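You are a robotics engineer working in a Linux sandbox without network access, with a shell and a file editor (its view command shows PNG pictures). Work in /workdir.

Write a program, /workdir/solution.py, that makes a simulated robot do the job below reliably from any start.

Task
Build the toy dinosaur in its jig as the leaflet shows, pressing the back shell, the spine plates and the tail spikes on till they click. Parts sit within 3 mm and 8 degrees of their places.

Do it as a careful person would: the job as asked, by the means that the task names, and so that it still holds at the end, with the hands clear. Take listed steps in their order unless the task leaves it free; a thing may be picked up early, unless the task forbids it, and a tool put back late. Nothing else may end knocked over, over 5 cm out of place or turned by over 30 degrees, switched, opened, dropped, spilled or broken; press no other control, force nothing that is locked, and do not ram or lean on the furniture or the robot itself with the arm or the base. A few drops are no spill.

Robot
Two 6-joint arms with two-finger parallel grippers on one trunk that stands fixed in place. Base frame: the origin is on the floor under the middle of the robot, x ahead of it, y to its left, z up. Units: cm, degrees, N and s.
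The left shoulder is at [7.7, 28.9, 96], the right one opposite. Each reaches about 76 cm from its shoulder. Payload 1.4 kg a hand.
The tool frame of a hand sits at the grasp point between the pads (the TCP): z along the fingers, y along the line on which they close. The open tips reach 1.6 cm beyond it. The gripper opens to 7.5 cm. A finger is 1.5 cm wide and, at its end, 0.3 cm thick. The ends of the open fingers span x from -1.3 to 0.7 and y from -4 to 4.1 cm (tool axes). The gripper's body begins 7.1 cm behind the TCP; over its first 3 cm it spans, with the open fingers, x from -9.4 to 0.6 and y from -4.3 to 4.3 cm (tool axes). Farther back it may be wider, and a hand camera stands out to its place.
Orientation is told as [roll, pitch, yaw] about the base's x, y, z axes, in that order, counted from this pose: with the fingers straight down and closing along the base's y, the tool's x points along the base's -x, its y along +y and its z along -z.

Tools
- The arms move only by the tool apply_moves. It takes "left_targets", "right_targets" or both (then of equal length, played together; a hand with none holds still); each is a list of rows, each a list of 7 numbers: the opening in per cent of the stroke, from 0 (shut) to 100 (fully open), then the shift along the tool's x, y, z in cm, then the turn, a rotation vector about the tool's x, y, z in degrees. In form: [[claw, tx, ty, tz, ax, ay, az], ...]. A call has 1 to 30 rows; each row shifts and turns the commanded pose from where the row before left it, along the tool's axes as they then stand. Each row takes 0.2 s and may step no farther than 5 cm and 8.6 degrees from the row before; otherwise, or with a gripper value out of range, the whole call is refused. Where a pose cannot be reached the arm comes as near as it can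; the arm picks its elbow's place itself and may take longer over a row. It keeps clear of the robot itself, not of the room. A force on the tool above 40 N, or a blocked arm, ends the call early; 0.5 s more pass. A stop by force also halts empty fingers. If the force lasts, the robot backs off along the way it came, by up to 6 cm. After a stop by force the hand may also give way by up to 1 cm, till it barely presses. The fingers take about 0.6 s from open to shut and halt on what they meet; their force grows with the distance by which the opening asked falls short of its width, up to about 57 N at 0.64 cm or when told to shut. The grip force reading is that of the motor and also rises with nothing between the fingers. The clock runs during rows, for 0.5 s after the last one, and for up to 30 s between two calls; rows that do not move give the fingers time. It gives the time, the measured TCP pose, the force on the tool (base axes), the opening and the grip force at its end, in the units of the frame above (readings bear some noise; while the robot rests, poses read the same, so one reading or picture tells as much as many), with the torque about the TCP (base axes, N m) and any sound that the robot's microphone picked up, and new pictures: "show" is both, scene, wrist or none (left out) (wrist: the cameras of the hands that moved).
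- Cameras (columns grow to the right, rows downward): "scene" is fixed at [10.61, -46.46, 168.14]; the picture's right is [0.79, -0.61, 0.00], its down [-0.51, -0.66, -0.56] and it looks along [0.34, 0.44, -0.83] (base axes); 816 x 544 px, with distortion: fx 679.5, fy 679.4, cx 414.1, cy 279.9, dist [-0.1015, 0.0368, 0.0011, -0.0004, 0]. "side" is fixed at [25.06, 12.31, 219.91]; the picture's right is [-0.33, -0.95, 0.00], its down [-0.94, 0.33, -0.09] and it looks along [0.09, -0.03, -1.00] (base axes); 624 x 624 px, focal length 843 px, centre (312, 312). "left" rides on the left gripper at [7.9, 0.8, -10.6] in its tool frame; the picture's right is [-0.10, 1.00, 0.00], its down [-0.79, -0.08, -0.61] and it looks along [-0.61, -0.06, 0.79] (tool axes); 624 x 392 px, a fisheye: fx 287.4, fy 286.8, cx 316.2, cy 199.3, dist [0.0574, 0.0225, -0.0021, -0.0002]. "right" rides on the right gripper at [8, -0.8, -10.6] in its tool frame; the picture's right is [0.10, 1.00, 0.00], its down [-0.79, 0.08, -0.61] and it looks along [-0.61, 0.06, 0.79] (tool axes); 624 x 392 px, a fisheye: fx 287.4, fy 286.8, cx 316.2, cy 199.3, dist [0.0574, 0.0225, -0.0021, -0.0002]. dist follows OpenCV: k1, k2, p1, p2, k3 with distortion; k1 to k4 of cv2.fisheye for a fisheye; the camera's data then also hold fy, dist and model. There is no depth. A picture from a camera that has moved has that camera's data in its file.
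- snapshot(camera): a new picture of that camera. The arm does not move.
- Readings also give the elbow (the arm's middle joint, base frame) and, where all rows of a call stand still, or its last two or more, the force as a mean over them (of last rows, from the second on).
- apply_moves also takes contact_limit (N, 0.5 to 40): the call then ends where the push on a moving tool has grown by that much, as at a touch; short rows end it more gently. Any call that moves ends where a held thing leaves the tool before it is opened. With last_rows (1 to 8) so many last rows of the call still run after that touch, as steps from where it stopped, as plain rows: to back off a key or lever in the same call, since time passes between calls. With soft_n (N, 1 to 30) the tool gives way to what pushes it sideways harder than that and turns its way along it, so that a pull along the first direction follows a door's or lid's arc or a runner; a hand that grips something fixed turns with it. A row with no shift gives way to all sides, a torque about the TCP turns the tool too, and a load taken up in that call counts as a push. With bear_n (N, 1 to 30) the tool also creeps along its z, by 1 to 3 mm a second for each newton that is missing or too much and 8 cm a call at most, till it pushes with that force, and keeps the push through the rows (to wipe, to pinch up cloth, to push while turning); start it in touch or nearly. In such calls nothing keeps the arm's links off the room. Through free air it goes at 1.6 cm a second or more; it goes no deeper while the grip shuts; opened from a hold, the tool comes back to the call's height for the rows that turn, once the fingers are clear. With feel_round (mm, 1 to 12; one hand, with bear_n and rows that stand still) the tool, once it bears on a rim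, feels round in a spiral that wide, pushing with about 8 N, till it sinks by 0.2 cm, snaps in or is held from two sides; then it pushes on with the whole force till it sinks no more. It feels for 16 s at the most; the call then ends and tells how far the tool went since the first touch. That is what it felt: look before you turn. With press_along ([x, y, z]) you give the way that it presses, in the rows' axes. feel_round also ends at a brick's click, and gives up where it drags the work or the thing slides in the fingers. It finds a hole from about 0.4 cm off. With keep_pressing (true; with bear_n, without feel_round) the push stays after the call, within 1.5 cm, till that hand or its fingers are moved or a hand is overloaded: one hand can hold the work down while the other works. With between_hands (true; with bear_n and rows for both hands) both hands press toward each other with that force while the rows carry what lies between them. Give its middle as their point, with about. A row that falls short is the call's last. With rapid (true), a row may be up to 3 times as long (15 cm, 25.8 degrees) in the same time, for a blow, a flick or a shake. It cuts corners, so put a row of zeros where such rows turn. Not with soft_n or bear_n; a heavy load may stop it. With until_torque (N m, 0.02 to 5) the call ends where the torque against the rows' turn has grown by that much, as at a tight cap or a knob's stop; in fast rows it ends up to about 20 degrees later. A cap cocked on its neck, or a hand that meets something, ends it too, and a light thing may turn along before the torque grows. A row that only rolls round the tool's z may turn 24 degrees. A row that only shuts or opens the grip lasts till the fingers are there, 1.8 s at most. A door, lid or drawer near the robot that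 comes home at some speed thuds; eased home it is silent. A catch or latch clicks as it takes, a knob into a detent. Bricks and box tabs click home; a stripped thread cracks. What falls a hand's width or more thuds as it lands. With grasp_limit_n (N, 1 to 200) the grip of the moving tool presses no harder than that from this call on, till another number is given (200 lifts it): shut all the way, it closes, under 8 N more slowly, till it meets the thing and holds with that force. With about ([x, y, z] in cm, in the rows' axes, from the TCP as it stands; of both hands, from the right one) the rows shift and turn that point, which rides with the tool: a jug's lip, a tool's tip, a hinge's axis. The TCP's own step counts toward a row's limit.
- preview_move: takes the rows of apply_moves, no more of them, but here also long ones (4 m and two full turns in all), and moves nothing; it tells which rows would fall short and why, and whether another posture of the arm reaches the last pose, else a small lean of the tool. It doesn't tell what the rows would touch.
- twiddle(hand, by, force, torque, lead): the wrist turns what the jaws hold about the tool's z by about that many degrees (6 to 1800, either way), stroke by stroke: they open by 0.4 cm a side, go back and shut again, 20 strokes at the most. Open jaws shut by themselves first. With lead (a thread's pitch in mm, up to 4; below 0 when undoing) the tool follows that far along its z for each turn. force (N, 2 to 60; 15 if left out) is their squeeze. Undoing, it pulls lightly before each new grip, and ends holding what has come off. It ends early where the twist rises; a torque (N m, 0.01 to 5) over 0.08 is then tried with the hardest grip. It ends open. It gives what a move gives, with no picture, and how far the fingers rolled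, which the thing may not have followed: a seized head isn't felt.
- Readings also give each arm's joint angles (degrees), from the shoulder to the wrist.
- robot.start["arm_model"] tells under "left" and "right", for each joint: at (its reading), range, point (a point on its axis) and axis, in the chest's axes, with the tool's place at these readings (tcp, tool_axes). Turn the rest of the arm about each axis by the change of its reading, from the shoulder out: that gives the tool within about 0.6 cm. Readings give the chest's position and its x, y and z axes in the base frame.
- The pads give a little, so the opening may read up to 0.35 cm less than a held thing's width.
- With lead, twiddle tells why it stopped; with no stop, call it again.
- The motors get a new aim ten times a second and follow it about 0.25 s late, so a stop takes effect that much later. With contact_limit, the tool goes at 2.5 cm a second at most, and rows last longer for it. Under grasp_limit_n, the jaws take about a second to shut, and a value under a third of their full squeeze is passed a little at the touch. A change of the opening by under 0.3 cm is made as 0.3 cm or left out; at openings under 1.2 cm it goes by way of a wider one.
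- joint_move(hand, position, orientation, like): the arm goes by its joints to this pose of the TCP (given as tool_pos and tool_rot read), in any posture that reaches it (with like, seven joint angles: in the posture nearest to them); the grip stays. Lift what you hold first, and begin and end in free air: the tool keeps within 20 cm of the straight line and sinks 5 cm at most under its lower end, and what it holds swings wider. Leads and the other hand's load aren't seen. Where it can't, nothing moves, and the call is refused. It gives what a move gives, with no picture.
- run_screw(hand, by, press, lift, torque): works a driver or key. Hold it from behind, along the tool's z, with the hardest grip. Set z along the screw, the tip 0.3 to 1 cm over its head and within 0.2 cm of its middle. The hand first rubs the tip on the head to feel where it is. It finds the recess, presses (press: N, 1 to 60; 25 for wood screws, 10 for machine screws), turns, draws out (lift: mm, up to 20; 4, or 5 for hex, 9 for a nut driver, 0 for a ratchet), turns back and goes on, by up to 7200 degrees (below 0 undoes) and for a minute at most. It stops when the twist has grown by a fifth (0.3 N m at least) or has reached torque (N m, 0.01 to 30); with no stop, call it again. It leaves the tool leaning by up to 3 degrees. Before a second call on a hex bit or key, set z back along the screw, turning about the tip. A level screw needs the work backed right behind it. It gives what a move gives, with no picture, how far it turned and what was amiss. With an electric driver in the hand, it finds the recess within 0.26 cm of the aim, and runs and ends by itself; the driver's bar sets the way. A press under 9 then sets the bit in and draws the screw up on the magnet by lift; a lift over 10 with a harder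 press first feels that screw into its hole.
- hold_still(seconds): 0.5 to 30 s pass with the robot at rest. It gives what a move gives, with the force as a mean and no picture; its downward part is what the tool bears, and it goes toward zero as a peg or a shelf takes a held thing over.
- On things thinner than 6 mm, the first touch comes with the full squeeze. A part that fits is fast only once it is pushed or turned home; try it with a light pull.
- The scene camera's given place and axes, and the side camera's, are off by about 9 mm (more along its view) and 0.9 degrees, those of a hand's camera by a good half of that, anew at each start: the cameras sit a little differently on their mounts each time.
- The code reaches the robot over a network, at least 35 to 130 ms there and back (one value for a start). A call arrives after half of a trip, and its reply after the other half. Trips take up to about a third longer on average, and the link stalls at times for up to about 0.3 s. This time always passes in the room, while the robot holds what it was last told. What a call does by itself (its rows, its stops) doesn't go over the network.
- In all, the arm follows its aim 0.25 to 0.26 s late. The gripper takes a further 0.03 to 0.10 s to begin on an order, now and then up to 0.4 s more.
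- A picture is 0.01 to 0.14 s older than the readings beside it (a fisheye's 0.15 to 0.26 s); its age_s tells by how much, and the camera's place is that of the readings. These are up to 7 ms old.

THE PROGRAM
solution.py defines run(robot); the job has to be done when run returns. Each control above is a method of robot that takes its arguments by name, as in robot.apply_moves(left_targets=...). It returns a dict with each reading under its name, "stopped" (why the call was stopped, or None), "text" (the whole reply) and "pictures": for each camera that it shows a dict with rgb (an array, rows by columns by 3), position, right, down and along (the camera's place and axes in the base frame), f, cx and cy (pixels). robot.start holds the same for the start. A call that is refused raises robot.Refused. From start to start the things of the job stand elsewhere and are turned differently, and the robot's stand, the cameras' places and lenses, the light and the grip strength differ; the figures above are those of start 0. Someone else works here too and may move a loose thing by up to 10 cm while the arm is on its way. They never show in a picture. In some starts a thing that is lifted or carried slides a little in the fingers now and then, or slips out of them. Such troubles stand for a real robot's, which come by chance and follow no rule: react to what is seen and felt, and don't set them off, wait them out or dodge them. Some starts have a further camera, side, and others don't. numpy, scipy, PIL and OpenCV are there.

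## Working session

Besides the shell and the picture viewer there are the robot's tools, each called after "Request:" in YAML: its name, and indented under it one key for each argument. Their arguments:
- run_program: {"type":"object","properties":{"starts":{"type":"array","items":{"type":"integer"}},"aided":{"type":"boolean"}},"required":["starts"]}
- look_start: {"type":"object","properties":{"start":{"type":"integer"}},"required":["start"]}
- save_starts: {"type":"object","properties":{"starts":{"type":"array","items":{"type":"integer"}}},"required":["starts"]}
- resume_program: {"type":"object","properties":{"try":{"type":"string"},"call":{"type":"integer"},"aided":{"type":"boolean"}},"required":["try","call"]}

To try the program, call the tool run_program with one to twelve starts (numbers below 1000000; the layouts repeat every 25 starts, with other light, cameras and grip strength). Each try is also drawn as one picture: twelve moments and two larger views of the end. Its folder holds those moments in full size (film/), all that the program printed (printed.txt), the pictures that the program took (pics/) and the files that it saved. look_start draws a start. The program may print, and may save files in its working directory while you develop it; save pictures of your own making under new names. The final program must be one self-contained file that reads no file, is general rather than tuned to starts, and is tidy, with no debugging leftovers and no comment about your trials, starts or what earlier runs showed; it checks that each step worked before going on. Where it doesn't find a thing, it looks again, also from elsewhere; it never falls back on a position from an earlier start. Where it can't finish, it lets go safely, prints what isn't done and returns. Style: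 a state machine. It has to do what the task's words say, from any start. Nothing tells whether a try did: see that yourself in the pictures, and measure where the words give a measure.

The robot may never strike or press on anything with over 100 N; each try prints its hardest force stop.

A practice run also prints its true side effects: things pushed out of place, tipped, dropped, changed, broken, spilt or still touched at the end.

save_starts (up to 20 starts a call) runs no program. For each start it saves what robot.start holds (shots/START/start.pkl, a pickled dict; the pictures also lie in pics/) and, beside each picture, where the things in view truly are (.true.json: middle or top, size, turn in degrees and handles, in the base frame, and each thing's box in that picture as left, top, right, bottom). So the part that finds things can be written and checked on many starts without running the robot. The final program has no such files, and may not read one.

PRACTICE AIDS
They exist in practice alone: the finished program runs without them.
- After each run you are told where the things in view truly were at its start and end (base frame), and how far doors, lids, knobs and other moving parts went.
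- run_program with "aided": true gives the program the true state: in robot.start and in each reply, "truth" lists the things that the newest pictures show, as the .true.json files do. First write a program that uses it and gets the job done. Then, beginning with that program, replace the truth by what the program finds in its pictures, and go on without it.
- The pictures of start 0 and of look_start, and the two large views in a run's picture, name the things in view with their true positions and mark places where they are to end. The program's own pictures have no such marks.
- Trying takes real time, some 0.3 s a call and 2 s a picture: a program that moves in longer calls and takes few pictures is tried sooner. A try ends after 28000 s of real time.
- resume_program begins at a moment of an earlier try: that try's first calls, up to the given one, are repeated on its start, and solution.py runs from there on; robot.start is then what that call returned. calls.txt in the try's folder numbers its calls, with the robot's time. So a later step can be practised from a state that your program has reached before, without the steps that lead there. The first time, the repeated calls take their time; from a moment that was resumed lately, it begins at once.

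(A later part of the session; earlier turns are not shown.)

```bash
cd /workdir && cat src/k_builder.py; cat src/b2_leaflet.py
```

```text
# ---------------------------------------------------------------- the state machine

ROUND_ABOUT = [0 * X, -8 * X, 8 * Y, 8 * X, -8 * Y]
SURVEY_SPOTS = [(-8, 12), (14, 12), (14, 36), (-8, 36), (-8, -12), (14, -12), (14, -36), (-8, -36)]
FAR_SPOTS = [(24, 24), (24, -24), (0, 46), (0, -52), (22, 44), (22, -48)]
MOST_SETBACKS = 8


class Builder:
    """Each state is a method that does its share and returns the next state."""

    def __init__(self, robot):
        self.robot, self.scene = robot, Scene()
        jig = rough_jig_position([robot.start["pictures"][side] for side in ("left", "right")], self.scene.bench)
        self.arms = [Arm(robot, side, pose(-jig)) for side in ("left", "right")]
        self.arms[0].partner, self.arms[1].partner = self.arms[::-1]
        self.hands = {arm: Hand(arm, self.scene) for arm in self.arms}
        self.views, self.move, self.target = [], None, None
        self.mishap, self.setbacks, self.may_press = None, 0, True

    def run(self, state):
        while state is not None:
            checkpoint(self, state)  # dev
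            try:
                state = state()
            except (Mishap, self.robot.Refused) as mishap:
                note('MISHAP', mishap)  # dev
                self.mishap, self.setbacks = mishap, self.setbacks + 1
                state = self.recover if self.setbacks < MOST_SETBACKS + 5 else self.report

    def park(self, arm):
        posture = parking(arm, self.scene)
        if np.abs(arm.angles - posture).max() > 5:
            self.hands[arm].travel(posture)

    def look_at(self, point, distance):
        """A picture of a point, by the hand that gets the better one; or None."""
        options = [(cost + length(point - carry(arm.calibration.base, arm.chain.points[0])) / 10, k, angles)
                   for k, arm in enumerate(self.arms) for cost, angles in viewpoints(arm, point, distance, self.scene)[:1]]
        if not options:
            return None
        _, k, angles = min(options)
        arm = self.arms[k]
        self.park(arm.partner)
        arm.grip(STROKE)
        self.hands[arm].travel(angles)
        return self.scene.look(arm)

    def prepare(self):
        for arm in self.arms:
            arm.balance = neutral_balance(self.robot.start["pictures"][arm.side]["rgb"])
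            arm.resync()
            arm.calibrate_mount()
            arm.grip(STROKE)
            self.scene.balance_colours(arm, self.scene.look(arm))
            self.views.append(self.scene.look(arm))
        return self.survey

    def survey(self):
        for spot in SURVEY_SPOTS:
            self.views.append(self.look_at(np.r_[spot, 0], 29))
        self.views = [view for view in self.views if view is not None]
        frame = leaflet_pose(self.views)
        if frame is not None:
            self.scene.leaflet.pose, self.scene.leaflet.shape = frame, make_leaflet((0.6, 0.6, 0))
        Search(self.scene, self.views).run()
        self.views = []
        note('missing', self.scene.missing())  # dev
        return self.search

    def search(self):
        """Looks for what is missing: round where it was last seen, then everywhere."""
        spots, views = [spot + offset for spot in self.scene.last_seen for offset in ROUND_ABOUT], []
        for spot in spots + [np.r_[spot, 0] for spot in SURVEY_SPOTS + FAR_SPOTS]:
            if not self.scene.missing():
                break
            view = self.look_at(spot, 24)
            if view is not None:
                self.scene.review(view)
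                views.append(view)
                found = Search(self.scene, views[-4:]).run() if len(views) > 1 else []
                note('found', [(p.name, p.centre.round(1), round(p.score, 2)) for p in found], 'missing', self.scene.missing())  # dev
        self.scene.last_seen = []
        return self.choose

    def choose(self):
        """Picks the next site to fill, and plans how."""
        sites = next((todo for step in self.scene.steps if (todo := [site for site in step if not site.done])), None)
        if sites is None:
            return self.finish
        if self.target not in sites:
            self.target, self.setbacks = sites[0], 0
        if self.setbacks > MOST_SETBACKS:
            return self.finish
        if self.scene.last_seen:
            return self.search
        seated = self.target.part
        if seated is not None and seated.name == self.target.kind and self.may_press:
            return self.press_home
        parts = [part for part in self.scene.parts if part.name == self.target.kind and not part.fixed]
        if not parts:
            self.scene.last_seen.append(self.target.pose[:3, 3])
            raise Mishap(f"no {self.target.kind} is to be seen")
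        self.move = next_move(self.scene, self.arms, parts if seated is None else [seated], self.target)
        note('PLAN', self.target.name, self.move.arm.side, 'cost %.1f' % self.move.cost, 'from', self.move.part.centre.round(1), 'to', self.move.site and self.move.site.name, self.move.pose[:3, 3].round(1), 'rough' * self.move.grasp.rough, self.move.grasp.frame[:3].T.round(2).tolist()[1:])  # dev
        if not np.isfinite(self.move.cost):
            self.scene.forget(self.move.part)
            raise Mishap(f"no {self.target.kind} is within reach")
        self.setbacks += self.move.site is not self.target
        return self.fetch

    def fetch(self):
        move = self.move
        self.park(move.arm.partner)
        self.hands[move.arm].take(move.part, move.grasp)
        return self.deliver

    def deliver(self):
        move, self.may_press = self.move, True
        self.park(move.arm.partner)
        if move.site is None:
            self.hands[move.arm].set_down(move.pose)
        else:
            self.hands[move.arm].insert(move.site, move.pose)
        return self.choose

    def press_home(self):
        """Presses the part that sits loose in the target with the fingertips."""
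        part, self.may_press = self.target.part, False
        planner = Planner(self.scene, self.arms, part, pokes_of(part.name))
        move = planner.move(planner.costs(part.pose), None, part.pose)
        if np.isfinite(move.cost):
            self.park(move.arm.partner)
            self.hands[move.arm].press_on(part, move.grasp)
        if not self.target.done:
            raise Mishap(f"the {part.name} does not snap")
        return self.choose

    def recover(self):
        """Gets the hands clear after a mishap."""
        for arm, hand in self.hands.items():
            if arm.held is None and arm.opening == 0:
                arm.grip(max(arm.width + 1, 1.5))
            if arm.pose[2, 3] < 15:
                with contextlib.suppress(Mishap):
                    hand.relax()
                    hand.rise(3)
            with contextlib.suppress(self.robot.Refused):
                arm.resync()
        return self.replan if any(arm.held for arm in self.arms) else self.choose

    def replan(self):
        """Finds where the held part can go with the grasp that the hand has now."""
        arm = next(arm for arm in self.arms if arm.held is not None)
        hold, part = self.hands[arm].hold, arm.held
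        planner = Planner(self.scene, self.arms, part, [hold, *grasps_of(part.name)])
        start = np.full((2, len(planner.grasps)), np.inf)
        start[self.arms.index(arm), 0] = 0
        self.move = planner.plan(self.target, start, planner.ends(self.target), not isinstance(self.mishap, Stuck))
        if hold.rough or not np.isfinite(self.move.cost) or self.setbacks > MOST_SETBACKS:
            mover, start = planner.mover(start)
            self.move = mover.tumble(start)
        note('REPLAN', 'cost %.1f' % self.move.cost, 'to', self.move.site and self.move.site.name, self.move.pose[:3, 3].round(1))  # dev
        return self.deliver if np.isfinite(self.move.cost) else self.finish

    def finish(self):
        for arm in self.arms:
            self.park(arm)
        return self.report

    def report(self):
        todo = [site.name for step in self.scene.steps for site in step if not site.done]
        print("Not done: " + ", ".join(todo) if todo else "The dinosaur is built.")


def run(robot):
    builder = Builder(robot)
    builder.run(builder.prepare)


# ---------------------------------------------------------------- what the leaflet shows

# Per kind of part, how it goes home: the point of it that has to be steered, the height over its seat at which
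# it is clear of everything there, by how much it stands off along its own x below that, the heights at which
# it meets a rim, and the height under which it has surely gone in.
Entry = collections.namedtuple("Entry", "key clear aside gates inside")
ENTRIES = {"belly": Entry((0, 0, -2), 1.5, 0, (0.6,), 0.4),
           "leg": Entry((-0.3, 0, 4.35), 4.9, 0.6, (1.15,), 0.55),
           "head": Entry((-0.3, 0, 1.05), 1.7, 0.5, (1.4,), 0.6),
           "tail": Entry((-0.3, 0, 1.05), 1.7, 0.5, (1.4,), 0.6),
           "back": Entry((0, 0, -0.6), 2.0, 0, (0.95, 0.62), 0.42),
           "spike": Entry((0, 0, -0.63), 0.63, 0, (0.65,), 0.33),
           **{kind: Entry((0, 0, -0.7), 0.7, 0, (0.72,), 0.36) for kind in PLATES}}


class Site:
    """A place for a part: on the bench, or on the part that sits in another site."""

    def __init__(self, name, kind, host, position, yaw=0, snaps=False):
        self.name, self.kind, self.host, self.snaps = name, kind, host, snaps
        self.local = pose(position, rotation(Z * yaw))
        self.part, self.done = None, False

    @property
    def pose(self):
        if self.host is None:
            return self.local
        return (self.host.pose if self.host.part is None else self.host.part.pose) @ self.local

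    def takes(self, kind):
        """Whether a part of this kind can be put here now. Any plate stands in any slot."""
        fits = kind == self.kind or kind in PLATES and self.kind in (None, *PLATES)
        return fits and self.part is None and (self.host is None or self.host.done)


def make_steps():
    """The leaflet's steps, each a list of sites that may be filled in any order."""
    small, medium, large = PLATES
    belly = Site("belly shell", "belly", None, (0, 0, 5.87), 90)
    legs = [Site("leg", "leg", belly, (x, 2.75 * side, -4.87), 90 * side) for x in (3.2, -3.2) for side in (1, -1)]
    head = Site("head", "head", belly, (6.85, 0, -1.67))
    tail = Site("tail", "tail", belly, (-6.85, 0, -1.67), 180)
    back = Site("back shell", "back", belly, (0, 0, 0), snaps=True)
    ridge = [Site(kind + " on the back", kind, back, (x, 0, z), snaps=True)
             for (x, z), kind in zip(BACK_SLOTS, (small, medium, large, medium, small))]
    ends = [Site(f"{kind} on the {host.name}", kind, host, (x, 0, z), snaps=True)
            for (x, z), kind, host in zip([NECK_SLOT, *TAIL_SLOTS], (small, medium, small), (head, tail, tail))]
    spikes = [Site("tail spike", "spike", tail, hole, snaps=True) for hole in CLUB_HOLES]
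    return [[belly], legs, [head, tail], [back], ridge, ends, spikes]


def make_rack_slots():
    return [Site("rack", None, None, (x, -25.76 - 5 * k, 1.2), 90) for x in (5, 10.5) for k in range(4)]
```

```bash
cd /workdir && cat src/d_kinematics.py src/e_arm.py
```

```text
# ---------------------------------------------------------------- kinematics

MOTORS = [0, 1, 3, 4, 5, 6]


def read_pose(reply, side):
    roll, pitch, yaw = reply[side + "_tool_rot"]
    return pose(reply[side + "_tool_pos"], rotation(Z * yaw) @ rotation(Y * pitch) @ rotation(X * roll)) @ DOWN


class Chain:
    """One arm's joints in the base frame. Angles and poses may come in batches."""

    def __init__(self, start, side):
        model = start["arm_model"][side]
        chest = pose(start["chest position"], np.array(start["chest axes"]).T)
        self.home = np.array(model["at"])[MOTORS]
        self.low, self.high = np.array(model["range"])[MOTORS].T
        self.usable = (np.maximum(self.low + 0.5, [-180, -180, 21, -90, 10, -180]), self.high - 0.5)
        self.safe = (np.maximum(self.low + 5, [-180, -60, 30, -90, 25, -180]),
                     np.minimum(self.high - 5, [180, 110, 170, 90, 155, 180]))
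        self.points = carry(chest, np.array(model["point"])[MOTORS])
        self.axes = unit(np.array(model["axis"])[MOTORS] @ chest[:3, :3].T)
        left, _, right = np.linalg.svd(np.array(model["tool_axes"]).T)
        self.tool = chest @ pose(model["tcp"], left @ right)
        self.generators = np.zeros((6, 4, 4))
        for generator, axis, point in zip(self.generators, self.axes, self.points):
            generator[:3, :3] = np.cross(np.eye(3), axis)
            generator[:3, 3] = np.cross(point, axis)

    def links(self, angles):
        """How each of the six links has moved from the home posture."""
        turn = np.radians(angles - self.home)[..., None, None]
        links = np.eye(4) + np.sin(turn) * self.generators + (1 - np.cos(turn)) * (self.generators @ self.generators)
        for k in range(1, 6):
            links[..., k, :, :] = links[..., k - 1, :, :] @ links[..., k, :, :]
        return links

    def forward(self, angles):
        return self.links(angles)[..., 5, :, :] @ self.tool

    def joints(self, angles):
        """The tool's pose, and a point on and the direction of each joint's axis."""
        links = self.links(angles)
        points = (links[..., :3, :3] @ self.points[..., None])[..., 0] + links[..., :3, 3]
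        return links[..., 5, :, :] @ self.tool, points, (links[..., :3, :3] @ self.axes[..., None])[..., 0]

    def jacobian(self, angles):
        """The tool's pose, and its shift (cm) and turn (degrees) per degree of each joint."""
        tool, points, axes = self.joints(angles)
        shift = np.radians(np.cross(axes, tool[..., None, :3, 3] - points))
        return tool, np.concatenate([shift, axes], -1).swapaxes(-1, -2)

    def solve(self, goal, angles=None, limits=None, turn_weight=0.3):
        """Joint angles for the goal, and by how much (about in cm) they miss it."""
        if angles is None:
            angles = self.first_guess(goal)
        low, high = limits or (self.low, self.high)
        scale = np.repeat([1, turn_weight], 3)
        for _ in range(14):
            tool, jacobian = self.jacobian(angles)
            turn = np.cross(tool[..., :3, :3], goal[..., :3, :3], axis=-2).sum(-1) / 2
            miss = np.concatenate([goal[..., :3, 3] - tool[..., :3, 3], np.degrees(turn)], -1) * scale
            if np.abs(miss).max() < 1e-4:
                break
            across = (jacobian * scale[:, None]).swapaxes(-1, -2)
            pull = across @ miss[..., None]
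            free = ~np.where(pull[..., 0] < 0, angles <= low, angles >= high)[..., None]
            across = across * free
            step = np.linalg.solve(across @ across.swapaxes(-1, -2) + 2e-5 * np.eye(6), pull * free)[..., 0]
            step *= np.minimum(1, 25 / np.maximum(np.abs(step).max(-1, keepdims=True), 1e-9))
            angles = np.clip(angles + step, low, high)
        flipped = (tool[..., :3, :3] * goal[..., :3, :3]).sum((-1, -2)) < 1
        return angles, np.linalg.norm(miss, axis=-1) + 30 * flipped

    def first_guess(self, goal):
        """A posture near the goal: the arm swung toward the wrist, the hand rolled to suit."""
        wrist = goal[..., :3, 3] - 16.7 * goal[..., :3, 2] - 4.4 * goal[..., :3, 0] - self.points[0]
        swing = np.arctan2(wrist[..., 1], wrist[..., 0])
        angles = np.zeros(swing.shape + (6,)) + [0, 40, 70, 60, 90, 0]
        angles[..., 0] = np.degrees(swing) * np.sign(self.axes[0, 2])
        outward = np.cos(swing) * goal[..., 0, 2] + np.sin(swing) * goal[..., 1, 2]
        angles[..., 3] -= np.degrees(np.arctan2(outward, -goal[..., 2, 2]))
        tool, _, axes = self.joints(angles)
        sine = (np.cross(tool[..., :3, 1], goal[..., :3, 1]) * axes[..., 5, :]).sum(-1)
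        angles[..., 5] = np.degrees(np.arctan2(sine, (tool[..., :3, 1] * goal[..., :3, 1]).sum(-1)))
        return np.clip(angles, self.low, self.high)


# ---------------------------------------------------------------- arms

JOINT_STIFFNESS = np.radians([8000, 8000, 8000, 1000, 1000, 1000])  # N cm per degree
JOINT_FRICTION = np.array([0.18, 0.78, 0.5, 0.35, 0.3, 0.25])  # degrees by which a joint trails
RELUCTANCE = np.array([0.3, 0.15, 0.2, 0.03, 0.03, 0.03])  # of each joint, to take part in a fine correction
FIX_WEIGHTS = np.array([1, 1, 0.5, 0, 0, 0.2])
GEAR_PLAY = 0.15
STROKE = 7.5
ROW_SHIFT, ROW_TURN = 3.5, 8.0
BALL_RADII = np.array([5, 6, 5, 4.7, 4.7, 5, 4.6, 4.2, 8, 4.5, 2])
LINK_BALLS = slice(0, 8)


class Calibration:
    """Where the tool truly is at given joint readings: a Kalman filter on the arm's flaws.

    Each joint has an offset, a passing drift, a flex under gravity and gear play.
    The arm's base and the tool each have a small twist besides.
    """

    DRIFT = np.array([0.1, 0.1, 0.12, 0.2, 0.15, 0.15])

    def __init__(self, chain, base):
        self.chain, self.base, self.tip = chain, base, np.eye(4)
        self.flaws = np.array([np.zeros(6), np.zeros(6), [0, 0.02, 0.015, 0.05, 0.05, 0],
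                               [-GEAR_PLAY, 0, 0, 0, -0.07, -0.05]])
        self.covariance = np.diag(np.r_[0.8, 0.8, 0.8, 3, 3, 3, self.DRIFT, 0, 0.01, 0.01, 0.02, 0.02, 0,
                                        0.04, 0, 0, 0, 0.04, 0.04, 2.5, 2.5, 1.2, 0.4, 0.8, 1.5,
                                        0.15, 0.15, 0.15, 0.4, 0.4, 0.4] ** 2)
        self.angles, self.play = chain.home, np.zeros(6)

    def _terms(self, angles):
        tool, points, axes = self.chain.joints(angles)
        masses = np.repeat((tool[..., :3, 3] - 9 * tool[..., :3, 2])[..., None, :], 6, -2)
        masses[..., 1, :] = (masses[..., 1, :] + points[..., 2, :]) / 2
        load = (axes * np.cross(masses - points, -Z)).sum(-1)
        return np.stack(np.broadcast_arrays(1.0, 1.0, load, self.play), -2)

    def _bend(self, angles):
        return (self.flaws * self._terms(angles)).sum(-2)

    def tool(self, angles):
        return self.base @ self.chain.forward(angles + self._bend(angles)) @ self.tip

    def balls(self, angles):
        """The centres of balls, of BALL_RADII, that cover the arm's links and its hand."""
        tool, points, _ = self.chain.joints(angles + self._bend(angles))
        shoulder, elbow, wrist, motor = np.moveaxis(points[..., 1:5, :], -2, 0)
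        hand = np.moveaxis(carry(tool, [(-4.4, 0, -16.6), (-4.4, 0, -7), (0, 0, -1), (8, 0, -10.6)]), -2, 0)
        centres = [(shoulder + elbow) / 2, *np.linspace(elbow, wrist, 5), hand[0] + 6.5 * unit(motor - hand[0]), *hand]
        return carry(self.base, np.stack(centres, -2))

    def solve(self, goal, near=None):
        """Joint readings that put the tool at a pose in the world, and by how much they miss it."""
        bent, miss = self.chain.solve(inverse(self.base) @ goal @ inverse(self.tip), near, self.chain.usable)
        return bent - self._bend(bent - self._bend(bent)), miss

    def advance(self, angles):
        """Takes in a new reading."""
        moved, self.angles = angles - self.angles, angles
        self.play = np.clip(self.play + moved / GEAR_PLAY, -1, 1)
        keep = np.ones(len(self.covariance))
        keep[6:12] = np.exp(-np.abs(moved) / 10 - 0.02)
        self.flaws[1] *= keep[6:12]
        self.covariance *= np.outer(keep, keep)
        self.covariance[6:12, 6:12] += np.diag(self.DRIFT ** 2 * (1 - keep[6:12] ** 2))

    def _sensitivity(self):
        tool, shoulder = self.tool(self.angles), carry(self.base, self.chain.points[0])
        jacobian = np.kron(np.eye(2), self.base[:3, :3]) @ self.chain.jacobian(self.angles + self._bend(self.angles))[1]
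        base = np.eye(6)
        base[:3, 3:] = np.radians(np.cross(np.eye(3), tool[:3, 3] - shoulder)).T
        return np.hstack([*(jacobian * term for term in self._terms(self.angles)), base,
                          np.kron(np.eye(2), tool[:3, :3])])

    def doubt(self):
        """The covariance of the tool's pose."""
        sensitivity = self._sensitivity()
        return sensitivity @ self.covariance @ sensitivity.T

    def learn(self, tool, covariance):
        """Takes in the tool's pose as fitted to a picture, with doubt() as its prior."""
        doubt = self.doubt()
        gain = self.covariance @ self._sensitivity().T @ np.linalg.inv(doubt)
        self.covariance -= gain @ (doubt - covariance) @ gain.T
        for _ in range(3):
            step = gain @ twist_between(self.tool(self.angles), tool)
            self.flaws += step[:24].reshape(4, 6)
            self.base = twisted(self.base, step[24:30], carry(self.base, self.chain.points[0]))
            self.tip = self.tip @ pose(step[30:33], rotation(step[33:]))


def camera_pose(picture):
    left, _, right = np.linalg.svd(np.array([picture["right"], picture["down"], picture["along"]]).T)
    return pose(picture["position"], left @ right)


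class Arm:
    """Moves one hand by its joints and keeps track of where it is and what it holds."""

    def __init__(self, robot, side, base):
        self.robot, self.side = robot, side
        self.chain = Chain(robot.start, side)
        self.calibration = Calibration(self.chain, base)
        self.mount = inverse(read_pose(robot.start, side)) @ camera_pose(robot.start["pictures"][side])
        self.balance = np.zeros(2)
        self.opening = STROKE
        self.held = self.grasp = self.partner = None
        self.sag, self.drag = np.zeros(6), np.zeros(6)
        self.sounds = []
        self.read(robot.start)
        self.command = self.angles

    @property
    def angles(self):
        return self.calibration.angles

    @property
    def pose(self):
        """The tool's pose in the world, as last seen and carried on by the readings."""
        return self.calibration.tool(self.angles)

    def read(self, reply):
        self.reply, self.width = reply, reply[self.side + "_width"]
        self.sounds += re.findall("snap|pop", str(reply.get("heard")))
        rough = np.array(reply[self.side + "_joint angles"])[MOTORS]
        self.calibration.advance(self.chain.solve(read_pose(reply, self.side), rough)[0])
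        if self.held is not None:
            self.held.pose = self.pose @ self.grasp

    def solve(self, goal):
        return self.calibration.solve(goal, self.angles)[0]

    def follow(self, postures, pace=1.0, **options):
        """Commands the joints through these postures. Returns whether they got to the last."""
        rows, reached = [], []
        for posture in np.clip(postures, *self.chain.usable):
            start = reached[-1] if reached else self.command
            count = 1
            while True:
                between = np.linspace(start, posture, count + 1)
                frames = self.chain.forward(between)
                steps = [inverse(a) @ b for a, b in zip(frames, frames[1:])]
                steps = np.array([np.r_[step[:3, 3], rotation_vector(step[:3, :3])] for step in steps])
                excess = (np.linalg.norm(steps.reshape(-1, 2, 3), axis=2) / [ROW_SHIFT, ROW_TURN]).max() / pace
                if excess <= 1:
                    break
                count = int(count * excess) + 1
            rows += [[100 * self.opening / STROKE, *step] for step in steps.round(5).tolist()]
            reached += list(between[1:])
        for first in range(0, len(rows), 30):
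            self.read(self.robot.apply_moves(**{self.side + "_targets": rows[first:first + 30]},
                                             **{"show": "none", **options}))
            self.command = reached[min(first + 30, len(rows)) - 1]
            if self.reply["stopped"] or "out of reach" in self.reply["text"]:
                self.command = self.angles + (0 if self.reply["stopped"] else self.sag)
                return False
        return True

    def resync(self):
        """In free air, makes the robot's commanded pose the one that is reckoned with here."""
        frame = self.chain.forward(self.command)
        rot = frame @ DOWN
        turns = np.degrees([np.arctan2(rot[2, 1], rot[2, 2]), -np.arcsin(rot[2, 0]), np.arctan2(rot[1, 0], rot[0, 0])])
        self.read(self.robot.joint_move(hand=self.side, position=frame[:3, 3].tolist(), orientation=turns.tolist(),
                                        like=np.insert(self.command, 2, 0).tolist()))

    def line(self, goal):
        """Postures along the straight line from the tool's pose to the goal."""
        twist = twist_between(self.pose, goal)
        count = int(max(length(twist[:3]) / 1.5, length(twist[3:]) / 6)) + 1
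        return self.solve(np.array([blend(self.pose, goal, (k + 1) / count) for k in range(count)]))

    def go(self, postures, gain=0.5, **options):
        """Goes through the postures, commanding ahead by what the joints lose to friction and sag."""
        commands, last = [], self.angles
        for posture in postures:
            self.drag = np.clip(self.drag + (posture - last) / 0.3, -1, 1)
            commands.append(posture + self.sag + self.drag * JOINT_FRICTION)
            last = posture
        arrived = self.follow(commands, **options)
        if arrived:
            self.sag = np.clip(self.sag + gain * (last - self.angles), -4, 4)
        return arrived

    def step(self, goal, **options):
        """Goes straight to a pose in the world."""
        return self.go(self.line(goal), **options)

    def jacobian(self, point):
        """The shift of a point of the tool, and its turn, per degree of each joint, in world axes."""
        tool, jacobian = self.chain.jacobian(self.angles)
        jacobian[:3] += np.radians(np.cross(jacobian[3:].T, tool[:3, :3] @ point)).T
        return np.kron(np.eye(2), self.calibration.base[:3, :3]) @ jacobian

    def fixing(self, twist, point):
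        """The turns of the joints, mostly of the wrist's, that shift and yaw a point of the tool a little."""
        jacobian = self.jacobian(point)
        weighted = jacobian.T * FIX_WEIGHTS ** 2
        return np.linalg.solve(weighted @ jacobian + np.diag(RELUCTANCE ** 2), weighted @ twist)

    def creep(self, twist, fix, point):
        """Moves the command on by a small twist, and by a fix that is left to the wrist.

        Shoulder and elbow stick and slip whenever they reverse, so they are kept going one way.
        """
        step = np.linalg.solve(self.jacobian(point), twist) + self.fixing(fix, point)
        drag, self.drag = self.drag, np.clip(self.drag + step / 0.3, -1, 1)
        return self.follow([self.command + step + (self.drag - drag) * JOINT_FRICTION])

    def pushing(self, force, point):
        """By how much the command must lead the joints to press with a force at a point of the tool."""
        return np.degrees(force @ self.jacobian(point)[:3]) / JOINT_STIFFNESS

    def swinging(self, shift, point):
        """The turns of the wrist's joints that shift a point of the tool sideways, whatever its height does."""
        jacobian = self.jacobian(point)[[0, 1, 5], 3:] * [[1], [1], [0.2]]
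        turns = np.linalg.solve(jacobian.T @ jacobian + 1e-3 * np.eye(3), jacobian.T @ np.r_[shift[:2], 0])
        return np.r_[0, 0, 0, turns]

    def push(self, force, point, turns=0.0):
        """Pushes straight down with a point of the tool, from wherever it has got to, while joints turn."""
        self.drag = np.clip(self.drag + turns / 0.3, -1, 1)
        goal = self.angles + turns + self.sag + self.drag * JOINT_FRICTION + self.pushing(-Z * force, point)
        return self.follow([(self.command + goal) / 2, goal])

    def grip(self, opening, **options):
        self.opening = float(np.clip(opening, 0, STROKE))
        return self.follow([self.command] * 2, **options)

    def view(self):
        """A new picture, from where the camera is believed to be."""
        self.follow([self.command], show="wrist")
        view = View(self.reply["pictures"][self.side], self.pose @ self.mount, self.balance)
        view.pivot = inverse(self.mount)[:3, 3]
        view.riders = gripper(inverse(self.mount), self.width)
        view.prior = (view.pose, np.linalg.inv(self.calibration.doubt()))
        return view

    def calibrate_mount(self):
        """Finds where the camera sits on the hand, from the fingers at several openings."""
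        weights = stiffness(0.5, 0.4)
        for opening in (STROKE, 5.0, 3.0, 1.5):
            self.grip(opening)
            view = self.view()
            view.pose, view.riders = self.mount, []
            view.prior = (self.mount, weights)
            fingers = gripper(np.eye(4), self.width)
            fit([(view, finger) for finger in fingers[:2]], [view], fingers, (20, 10, 4, 3))
            self.mount, weights = view.pose, np.linalg.inv(view.covariance)
```

```bash
cd /workdir && cat src/f_routes.py src/g_scene.py; cat ex/zlog.py ex/exp7.py ex/exp6.py ex/exp9.py
```

```text
# ---------------------------------------------------------------- room and routes

def make_finger_points():
    """Points on the finger at +y and on its pad, close together near the tip."""
    levels, points, z = np.array(FINGER_LEVELS)[::-1].T, [], FINGERTIP
    while z > levels[0, 0]:
        spacing = 0.3 + 0.13 * (FINGERTIP - z)
        back, inner, outer = (np.interp(z, levels[0], column) for column in levels[1:])
        back, front = min(back, -PAD_EDGE), PAD_EDGE if z > -2 else 0.45
        points += [(x, y, z) for x in np.linspace(back, front, int((front - back) / spacing) + 2) for y in (inner, outer)]
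        z -= spacing
    return np.array(points)


FINGER_POINTS = make_finger_points()
PALM_POINTS = np.array([(x, y, z) for x in np.linspace(-9.4, 0.7, 7) for y in np.linspace(-4.4, 4.4, 6)
                        for z in (-6.9, -11) if z > -7 or abs(y) > 4 or x < -9])
WRIST_POINTS = np.vstack([level(z, 3.2, 3.2, 2, 8, -4.4) for z in (-13, -16, -20)])


def hand_points(arm, opening, load=None):
    """Points on the hand, its camera and its load (tool frame), and the room that each needs."""
    finger = FINGER_POINTS + Y * opening / 2
    points = np.vstack([finger, finger * [1, -1, 1], PALM_POINTS, WRIST_POINTS])
    needs = 0.07 * np.maximum(-points[:, 2], 0)
    rod = np.linspace(carry(arm.mount, -Z), (0, 0, -14), 5)
    carried = np.zeros((0, 3)) if load is None else load
    return np.vstack([points, rod, carried]), np.r_[needs, 2.0, np.full(4, 1.4), np.zeros(len(carried))]


def room(points, needs, bodies, limit=1.0, floor=TABLE_Z):
    """For each set of points, the least gap between them and the floor or the bodies, up to a limit."""
    gaps, reach = points[..., 2] - floor, limit + needs.max()
    corners = box(*np.c_[points.min((0, 1)), points.max((0, 1))].ravel())
    for body in bodies:
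        to_body, (low, high) = inverse(body.pose), body.shape.bounds + [[-reach], [reach]]
        span = carry(to_body, corners)
        if (span.max(0) > low).all() and (span.min(0) < high).all():
            local = carry(to_body, points)
            near = ((local > low) & (local < high)).all(-1)
            gaps[near] = np.minimum(gaps[near], body.shape.clearance(local[near], reach))
    return np.minimum((gaps - needs).min(1), limit)


def room_from_robot(arm, angles):
    """For each posture, the gap between the hand and the robot's beam, shoulder and upper arm."""
    tools, joints, _ = arm.chain.joints(angles)
    hull = np.vstack([box(-0.4, 0.4, -4.1, 4.1, 1.6, 1.6)[::2], PALM.corners, WRIST_POINTS, arm.mount[:3, 3]])
    points = carry(tools, hull)
    beyond = np.abs(points - [0, 0, 81.2]) - [16.3, 44, 4.4]
    gaps = np.linalg.norm(np.maximum(beyond, 0), axis=-1) + np.minimum(beyond.max(-1), 0)
    for start, end, radius in ((joints[:, 0] - 4 * Z, joints[:, 0] + 4 * Z, 7.3), (joints[:, 1], joints[:, 2], 4.4)):
        offset, along = points - start[:, None], (end - start)[:, None]
        share = np.clip((offset * along).sum(-1) / (along * along).sum(-1), 0, 1)
        gaps = np.minimum(gaps, np.linalg.norm(offset - share[..., None] * along, axis=-1) - radius)
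    gaps[:, -1] -= 1.6
    return gaps.min(1) - 0.6


def room_for_arm(arm, angles, scene):
    """For each posture, the least gap of the links to the fixtures and of the hand to the robot."""
    links = arm.calibration.balls(angles)[:, LINK_BALLS]
    return np.minimum(room(links, BALL_RADII[LINK_BALLS], scene.fixtures, 5.0), room_from_robot(arm, angles))


def room_from_partner(arm, angles):
    own, other = arm.calibration.balls(angles), arm.partner.calibration.balls(arm.partner.angles)
    return (np.linalg.norm(own[:, :, None] - other, axis=-1) - BALL_RADII - BALL_RADII[:, None]).min((1, 2))


def reach(arm, frames, scene):
    """Postures for poses in the world, and how awkward each is (inf where it is out of reach)."""
    angles, miss = arm.calibration.solve(frames)
    low, high = arm.chain.safe
    spare, gap = np.minimum(angles - low, high - angles), room_for_arm(arm, angles, scene)
    cost = (np.maximum(1 - spare / [10, 10, 25, 10, 20, 8], 0) ** 2).sum(1) + np.maximum(1 - gap / 3, 0) ** 2
    return angles, np.where((miss < 0.02) & (spare.min(1) > 0) & (gap > 0.6), cost, np.inf)


def find_route(arm, goal, scene):
    """Postures that lead to the goal through free air, as low as is safe; or None."""
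    load = None if arm.held is None else carry(arm.grasp, arm.held.shape.skin)
    points, needs = hand_points(arm, max(arm.opening, arm.width), load)
    ends, bodies = np.array([arm.angles, goal]), scene.bodies(arm.held)

    def gaps(postures):
        return np.min([room(carry(arm.calibration.tool(postures), points), needs, bodies, 2.0),
                       room_for_arm(arm, postures, scene) + 0.8, room_from_partner(arm, postures)], axis=0)

    def clear(route):
        marks = carry(arm.chain.forward(route), [(0, 0, 0), (9, 0, -10), (-9, 0, -10)])
        counts = np.linalg.norm(np.diff(marks, axis=0), axis=2).max(1) / 1.2 + 2
        path = np.vstack([np.linspace(a, b, int(n)) for a, b, n in zip(route, route[1:], counts)])
        away = np.linalg.norm(arm.chain.forward(path)[:, None, :3, 3] - marks[[0, -1], 0], axis=2)
        wanted = np.minimum((end_gaps + 0.25 * away).min(1), 1.8)
        return all((gaps(path[k::3]) >= wanted[k::3]).all() for k in range(min(3, len(path))))

    end_gaps = np.minimum(gaps(ends), 1.4) - 0.3
    chance = np.random.default_rng(0)
    for attempt in range(80):
        lift = min(2.5 * attempt, 12.5) + chance.uniform(-12, 8) * (attempt > 5)
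        shifts = Z * lift + chance.normal(0, 0.2 * attempt, (2, 3)) * [1, 1, 0.2] * (attempt > 5)
        frames = np.array([shifted(f, s) for f, s in zip(arm.chain.forward(ends), shifts)])
        route = np.vstack([ends[:1], arm.chain.solve(frames, ends, arm.chain.safe, 0.05)[0], ends[1:]])
        if clear(route):
            return route[1:]
    return None


def travel(arm, goal, scene):
    """Takes the arm to a posture by a free route. Returns whether it got there."""
    route = find_route(arm, goal, scene)
    return route is not None and arm.go(np.repeat(route, [2, 2, 1], axis=0))


def parking(arm, scene):
    """A folded posture, swung as far outward as the room allows."""
    postures = np.array([[swing, -12, 108, 62, 90, 0] for swing in range(-30, 31, 10)], float)
    return postures[np.argmax(np.minimum(room_for_arm(arm, postures, scene), 4.0))]


def viewpoints(arm, target, distance, scene, aside=0.0):
    """Free postures from which the camera sees a point ahead or aside, the steep and easy ones first."""
    outward = heading(target - carry(arm.calibration.base, arm.chain.points[0]))
    sight = carry(arm.mount, distance * unit([aside, -0.15, 1]))
    yaws, pitches = np.array(list(itertools.product(range(-90, 91, 30), range(30, -41, -10)))).T
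    frames = np.array([pose(target) @ turned(Z * (outward + yaw)) @ turned(Y * pitch) @ DOWN @ pose(-sight)
                       for yaw, pitch in zip(yaws, pitches)])
    angles, cost = reach(arm, frames, scene)
    points, needs = hand_points(arm, STROKE)
    free = np.minimum(room(carry(frames, points), needs, scene.bodies(), 2.5), room_for_arm(arm, angles, scene))
    cost += np.where(free < 2.5, np.inf, ((pitches - 30) / 25) ** 2 + (yaws / 70) ** 2)
    return [(cost[k], angles[k]) for k in np.argsort(cost) if np.isfinite(cost[k])]


def side_viewpoints(arm, scene):
    """Postures from which the camera sees the part in the other hand from the side, the best first."""
    holder, load, found = arm.partner, arm.partner.held, []
    bodies = [load, *gripper(holder.pose, holder.width), *scene.bodies(load)]
    skin = 0.9 * carry(load.pose, load.shape.skin[::2]) + 0.1 * load.centre
    for distance, aside in itertools.product((18, 21, 25, 30, 36), (-1, 0, 1)):
        for _, angles in viewpoints(arm, load.centre, distance, scene, aside):
            eye = carry(arm.calibration.tool(angles), arm.mount[:3, 3])
            squareness = abs(unit(eye - load.centre) @ holder.pose[:3, 1])
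            if squareness > 0.5 and room_from_partner(arm, angles[None])[0] > 1:
                seen = np.mean(first_hit(bodies, eye, unit(skin - eye))[2] == 0)
                found += [(squareness * np.sqrt(seen) / distance, angles)] * int(seen > 0.15)
    return [angles for _, angles in sorted(found, key=lambda pair: -pair[0])]


# ---------------------------------------------------------------- the scene

def neutral_balance(rgb):
    """The colour cast of a picture, judged by its nearly grey parts."""
    rgb = rgb[::3, ::3].reshape(-1, 3).astype(float)
    colours, cast = chroma(rgb[(rgb.mean(1) > 90) & (rgb.mean(1) < 235)]), np.zeros(2)
    for radius in (0.2, 0.12, 0.07, 0.05):
        near = np.linalg.norm(colours - cast, axis=1) < radius
        if near.sum() > 50:
            cast = np.median(colours[near], 0)
    return cast


def rough_jig_position(pictures, bench):
    """Where the jig's origin lies in the base frame, roughly, by the colours of mat and jig."""
    cell, height = 0.5, 72.8
    ground = flat(np.mgrid[0:90:cell, -95:95:cell].reshape(2, -1).T, height)
    patch = flat(np.mgrid[-22:22:cell, -54:46:cell].reshape(2, -1).T, 0)
    painted = first_hit(bench, 500 * Z, unit(patch - 500 * Z))[1].reshape(88, 200)
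    score = 0
    for picture in pictures:
        view = View(picture, camera_pose(picture), neutral_balance(picture["rgb"]))
        pixels = view.project(ground).reshape(180, 380, 2)
        colours = view.sample(pixels)
        seen = view.contains(pixels) & (colours.mean(2) > 70)
        for paint, weight in ((MAT, 1), (BLUE, 3)):
            match = ((paint_match(colours, paint) - 0.3) * seen).astype(np.float32)
            score += weight * cv2.matchTemplate(match, (painted == paint) - np.float32(0.3), cv2.TM_CCORR)
    x, y = np.unravel_index(np.argmax(score), score.shape)
    return np.array([x * cell + 22, y * cell - 95 + 54, height])


def leaflet_pose(views):
    """The pose that puts the leaflet's dark picture, seen from above, where the views show it."""
    def on_page(*rows):
        spots = np.vstack([np.linspace(*row) for row in rows])
        return np.c_[0.5 * spots[:, 1], -spots[:, 0], 0.866 * spots[:, 1]]

    dark = on_page(((1.5, 2.8), (18.7, 2.8), 8), ((1.5, 7.5), (18.7, 7.5), 8), ((-16.8, 5.9), (-4.5, 2.6), 5),
                   ((1.4, 4), (1.4, 6.5), 3), ((18.8, 4), (18.8, 6.5), 3))
    light = on_page(((1.5, 1.8), (18.7, 1.8), 8), ((1.5, 8.5), (18.7, 8.5), 8), ((-16.8, 4.4), (-6, 1.8), 5),
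                    ((0.4, 4), (0.4, 6.5), 3), ((19.8, 4), (19.8, 6.5), 3))
    shades = [np.where(v.open_pixels, np.log(v.image.mean(2) + 10), np.nan).astype(np.float32) for v in views]
    best = np.array([22.0, 0, 0])
    for span in ((9, 14, 12), (1, 1.2, 2)):
        tries = best + np.array(list(itertools.product(*map(np.linspace, -np.array(span), span, (25, 31, 11)))))
        frames = np.array([pose((x, y, TABLE_Z), rotation(Z * yaw)) for x, y, yaw in tries])
        score = 0
        for view, shade in zip(views, shades):
            a, b = (cv2.remap(shade, view.project(carry(frames, points)).astype(np.float32), None,
                              cv2.INTER_NEAREST, borderValue=np.nan) for points in (light, dark))
            score += np.nansum(np.clip(a - b, -0.5, 0.5), axis=1)
        best = tries[np.argmax(score)]
    return frames[np.argmax(score)] if score.max() > 12 else None


class Scene:
    """What is known of the table and the things on it."""

    def __init__(self):
        self.bench = make_bench()
        self.leaflet = Body(make_leaflet((4.5, 6, 0)), pose((20, -2, TABLE_Z)), "leaflet")
        self.fixtures = [self.leaflet, WALL, TRAY]
        self.parts, self.last_seen = [], []
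        self.steps = make_steps()
        self.sites = [*itertools.chain(*self.steps), *make_rack_slots()]

    def bodies(self, *without):
        return [*self.bench, *self.fixtures, *(part for part in self.parts if part not in without)]

    def missing(self):
        return [kind for kind, count in COUNTS.items() if sum(part.name == kind for part in self.parts) < count]

    def overlaps(self, part):
        skin = carry(part.pose, part.shape.skin)
        return any(other.shape.clearance(carry(inverse(other.pose), skin), 0).min() < -0.35
                   for other in self.bodies(part) if other is not self.bench[1])

    def ground(self, points):
        """The height of the table or the bench under each point."""
        eye = 2000 * Z
        rays = unit(np.atleast_2d(points) - eye)
        return np.maximum(eye[2] + rays[:, 2] * first_hit(self.bench, eye, rays)[0], TABLE_Z).round(1)

    def resting(self, part, downs=None):
        """The nearest poses in which a part lies flat, one for each level under it."""
        down = max((part.pose[:3, :3] @ unit(d) for d in downs or RESTS[part.name]), key=lambda d: -d[2])
        frame = twisted(part.pose, np.r_[0, 0, 0, turn_onto(down, -Z)], part.centre)
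        skin, bottom = carry(frame, part.shape.skin), carry(frame, part.shape.corners)[:, 2].min()
        return [shifted(frame, Z * (h - bottom)) for h in np.unique(self.ground(skin[skin[:, 2] < bottom + 0.5]))]

    def nearest_rest(self, part, downs=None):
        return min(self.resting(part, downs), key=lambda frame: length(twist_between(frame, part.pose, part.pivot)[:3]))

    def seems_flat(self, part):
        """Whether a loose part is near a flat pose; it has to be nearer where it might lean on a step."""
        rest = self.nearest_rest(part)
        skin, twist = carry(rest, part.shape.skin), twist_between(part.pose, rest, part.pivot)
        steps = np.ptp(self.ground(skin[skin[:, 2] < skin[:, 2].min() + 1.2])) > 0
        return abs(twist[2]) < 0.3 and length(twist[3:]) < (3.5 if steps else 9)

    def measure(self, part, views, reaches=(8, 4), most=150):
        """Fits a loose part to the views. Returns how well they bear that out."""
        pairs, bodies, rests = [(v, part) for v in views if v.faces(part)], self.bodies(), self.resting(part)
        part.prior = (blend(rests[0], rests[-1], 0.5), stiffness([1, 1, 0.5 if len(rests) > 1 else 0.2], [5, 5, 15]))
        outlines = fit(pairs, [part], bodies, reaches, most)
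        part.lies_flat = self.seems_flat(part)
        if part.lies_flat:
            part.prior = (self.nearest_rest(part), stiffness([1, 1, 0.015], [0.4, 0.4, 15]))
            outlines = fit(pairs, [part], bodies, (5, 3), most)
        return support(outlines)

    def locate(self, view, bodies):
        """Fits the view to the bench. Returns how well the picture bears that out."""
        pairs, start = [(view, body) for body in self.bench], view.pose
        spread = np.sqrt(np.diag(np.linalg.inv(view.prior[1])))
        if spread.max() < 0.5:
            quality = support(fit(pairs, [view], bodies, (8, 4)))
            if quality > 0.45:
                return quality
        view.pose = start
        pan_onto(view, self.bench, bodies, 50)
        return support(fit(pairs, [view], bodies, (20, 10, 5, 4)))

    def expectation(self, part, view):
        """The prior of a part's pose. Its height and tilt follow from what it rests on; a low view can't tell its range."""
        if part.site is not None:
            seat = part.site.pose
            drift = twist_between(seat, part.pose, part.pivot) * [1, 1, 0, 0, 0, 1]
            return twisted(seat, drift, carry(seat, part.pivot)), stiffness([0.12, 0.12, 0.03], 1.5)
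        if part.lies_flat:
            sight = unit(part.centre - view.eye)
            spread = [0.4 * sight[2] ** 2 + 0.01, 0.4, 0.015]
            return self.nearest_rest(part), stiffness(spread, [0.4, 0.4, 5], rotation(Z * heading(sight)))
        return part.pose, stiffness([0.3, 0.3, 0.08], 3)

    def track(self, part, view, bodies):
        """Fits a known part to a view. A loose spike may have rolled, or tipped onto its cone."""
        starts, fits = [part.pose], []
        part.lies_flat = part.site is None and (part.lies_flat or self.seems_flat(part))
        if part.name == "spike" and part.lies_flat:
            rests = [self.nearest_rest(part, [down]) for down in RESTS[part.name]]
            starts += [rest @ pose(Y * roll) for rest in rests for roll in (0, -0.6, 0.6)]
        for part.pose in starts:
            part.prior = self.expectation(part, view)
            fits.append((support(fit([(view, part)], [part], bodies, (10, 5))), part.pose, part.prior))
        part.quality, part.pose, part.prior = max(fits, key=lambda found: found[0] + 0.08 * (found is fits[0]))

    def look(self, arm, *parts):
        """Takes a picture, and corrects by it the poses of the hand and of these parts."""
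        view, bodies = arm.view(), self.bodies() + gripper(arm.partner.pose, arm.partner.width)
        view.quality = self.locate(view, bodies)
        before = [part.pose for part in parts]
        for part in parts:
            self.track(part, view, bodies)
        seen = [part for part in parts if part.quality > (0.6 if part.fixed else 0.4)]
        if seen:
            outlines = fit([(view, body) for body in self.bench + seen], [view, *seen], bodies, (4, 3))
            view.quality = support(outlines)
        for part, frame in zip(parts, before):
            part.pose = part.pose if part in seen else frame
        prior = arm.pose  # dev
        if view.quality > 0.45:
            arm.calibration.learn(view.pose @ inverse(arm.mount), view.covariance)
        view.pose = arm.pose @ arm.mount
        belief(self, arm)  # dev
        note(' look#%d %.2f' % (pictures(), view.quality), show(twist_between(prior, arm.pose)), *('| %s %.2f %s' % (p.name, p.quality, show(twist_between(f, p.pose, p.pivot))) for p, f in zip(parts, before)))  # dev
        return view

    def forget(self, part):
        self.last_seen.append(part.centre * [1, 1, 0])
        part.move_to(part.pose)
        self.parts.remove(part)

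    def is_gone(self, view, part):
        """Whether a view plainly shows that a part is not where it was."""
        pixels = np.argwhere(cv2.erode(view.covered_by([part]), np.ones((3, 3))) & view.open_pixels)[:, ::-1]
        if len(pixels) < 60 or unit(view.eye - part.centre)[2] < 0.35:
            return False
        pixels = pixels[::len(pixels) // 200 + 1]
        free = first_hit([part, *self.bodies(part)], view.eye, view.rays(pixels))[2] == 0
        return free.mean() > 0.7 and paint_match(view.sample(pixels[None, free])[0], part.paint).mean() < 0.2

    def review(self, view, *without):
        """Forgets the loose parts that have been moved. Returns whether there were any."""
        gone = [part for part in self.parts
                if part not in without and not part.fixed and view.faces(part, 35) and self.is_gone(view, part)]
        for part in gone:
            note('GONE', part.name, part.centre)  # dev
            self.forget(part)
        return bool(gone)

    def balance_colours(self, arm, view):
        """Sets a camera's colour balance by the mat in one of its pictures."""
        points = flat(np.mgrid[-16:15:1.5, -46:38:1.5].reshape(2, -1).T)
        pixels = view.project(points)
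        seen = view.contains(pixels) & (first_hit(self.bench + view.blockers, view.eye, unit(points - view.eye))[1] == MAT)
        arm.balance = arm.balance + np.median(chroma(view.sample(pixels[None, seen])[0]), 0) - MAT_CHROMA


# ---- development harness (not part of the final program)
import pickle, time, traceback, os, glob, io
np.set_printoptions(precision=2, suppress=True, linewidth=200)
_run = run
class Recorder:
    def __init__(self, robot):
        self.robot, self.start, self.Refused = robot, robot.start, robot.Refused
        self.file = open('replies.pkl', 'wb'); self.n = 0; self.pics = 0; self.log = open('log.txt', 'w'); self.time = 0
        pickle.dump(robot.start, self.file)
    def __getattr__(self, name):
        def call(**kw):
            if self.n > globals().get('LIMIT', 4500): raise RuntimeError('call limit')
            try: reply = getattr(self.robot, name)(**kw)
            except self.Refused as e:
                pickle.dump((name, kw, str(e)), self.file); note('REFUSED', name, str(e)[:200]); raise
            self.n += 1; self.pics += len(reply.get('pictures', {})); self.time = reply.get('time')
            slim = dict(reply); slim['pictures'] = {k: {a: (cv2.imencode('.png', b, [cv2.IMWRITE_PNG_COMPRESSION, 1])[1] if a == 'rgb' else b) for a, b in p.items()} for k, p in reply.get('pictures', {}).items()}
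            pickle.dump((name, kw, slim), self.file); self.file.flush()
            if reply.get('stopped') or reply.get('heard') or 'out of reach' in reply['text']:
                note('  !', name, reply.get('stopped'), reply.get('heard'), reply['text'][:reply['text'].find('time:')][:260].replace('\n', ' '))
            return reply
        return call
def note(*words):
    print('%d %.0fs' % (REC.n, REC.time or 0), *words, file=REC.log, flush=True)
def pictures(): return REC.n
def show(t): return '[%s|%s]' % (' '.join('%.1f' % (10 * v) for v in t[:3]), ' '.join('%.1f' % v for v in t[3:]))
class Saver(pickle.Pickler):
    def persistent_id(self, o):
        if o is REC: return ('robot',)
        if isinstance(o, type) and globals().get(o.__name__) is o: return ('class', o.__name__)
        if isinstance(o, Shape):
            for k, v in SHAPES.items():
                if v is o: return ('shape', k)
        if isinstance(o, dict) and 'pictures' in o and 'text' in o: return ('reply', {k: v for k, v in o.items() if k != 'pictures'})
class Loader(pickle.Unpickler):
    def persistent_load(self, p):
        return REC if p[0] == 'robot' else globals()[p[1]] if p[0] == 'class' else SHAPES[p[1]] if p[0] == 'shape' else p[1]
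def checkpoint(builder, state):
    note('STATE', state.__name__, 'cpu %.0f' % time.process_time())
    if state.__name__ in ('prepare', 'survey'): return
    with open('states.pkl', 'ab') as f:
        b = io.BytesIO(); Saver(b).dump(builder); pickle.dump((REC.n, REC.time, state.__name__, b.getvalue()), f)
def saved(path):
    with open(path, 'rb') as f:
        while True:
            try: yield pickle.load(f)
            except EOFError: return
def run(robot):
    global REC
    REC = Recorder(robot); t0 = time.time()
    try:
        if robot.start['time'] > 0:
            REC.time = robot.start['time']
            for path in sorted(glob.glob('/workdir/runs/*/states.pkl'), key=os.path.getmtime)[::-1]:
                hit = [s for s in saved(path) if abs(s[1] - REC.time) < .06]
                if hit:
                    builder = Loader(io.BytesIO(hit[0][3])).load()
                    if any(np.abs(np.array(robot.start[a.side + '_joint angles'])[MOTORS] - a.angles).max() > 1 for a in builder.arms): continue
                    for a in builder.arms: a.__dict__.setdefault('sounds', []); a.chain.__dict__.setdefault('usable', (np.maximum(a.chain.low + 0.5, [-180, -180, 21, -90, 10, -180]), a.chain.high - 0.5))
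                    for h in builder.hands.values(): h.lead = np.zeros(3); h.trace = []
                    for s in builder.scene.sites: s.__dict__.setdefault('snaps', s.__dict__.get('clicks'))
                    builder.__dict__.setdefault('may_press', True); builder.setbacks = 0; builder.move = builder.move if hit[0][2] in ('fetch', 'deliver') else None
                    if 'hack' in globals(): hack(builder, hit[0][0])
                    REC.n = hit[0][0]; builder.run(getattr(builder, hit[0][2])); break
            else: print('no checkpoint at', REC.time)
        else: _run(REC)
    except Exception: note(traceback.format_exc()); print(traceback.format_exc()[-200:])
    print('calls %d pics %d sim %.0f cpu %.0f wall %.0f' % (REC.n, REC.pics, REC.time or 0, time.process_time(), time.time() - t0))
def belief(scene, arm):
    with open('beliefs.pkl', 'ab') as f:
        pickle.dump((REC.n, arm.side, arm.pose, [(p.name, p.pose, p is arm.held, p.site and p.site.name, bool(p.fixed)) for p in scene.parts]), f)


LIMIT = 3200


MOST_SETBACKS = 4
LIMIT = 1250
def hack(b, n):
    for s in b.scene.sites:
        if s.kind in PLATES: s.done = True
LIMIT = 1150
```

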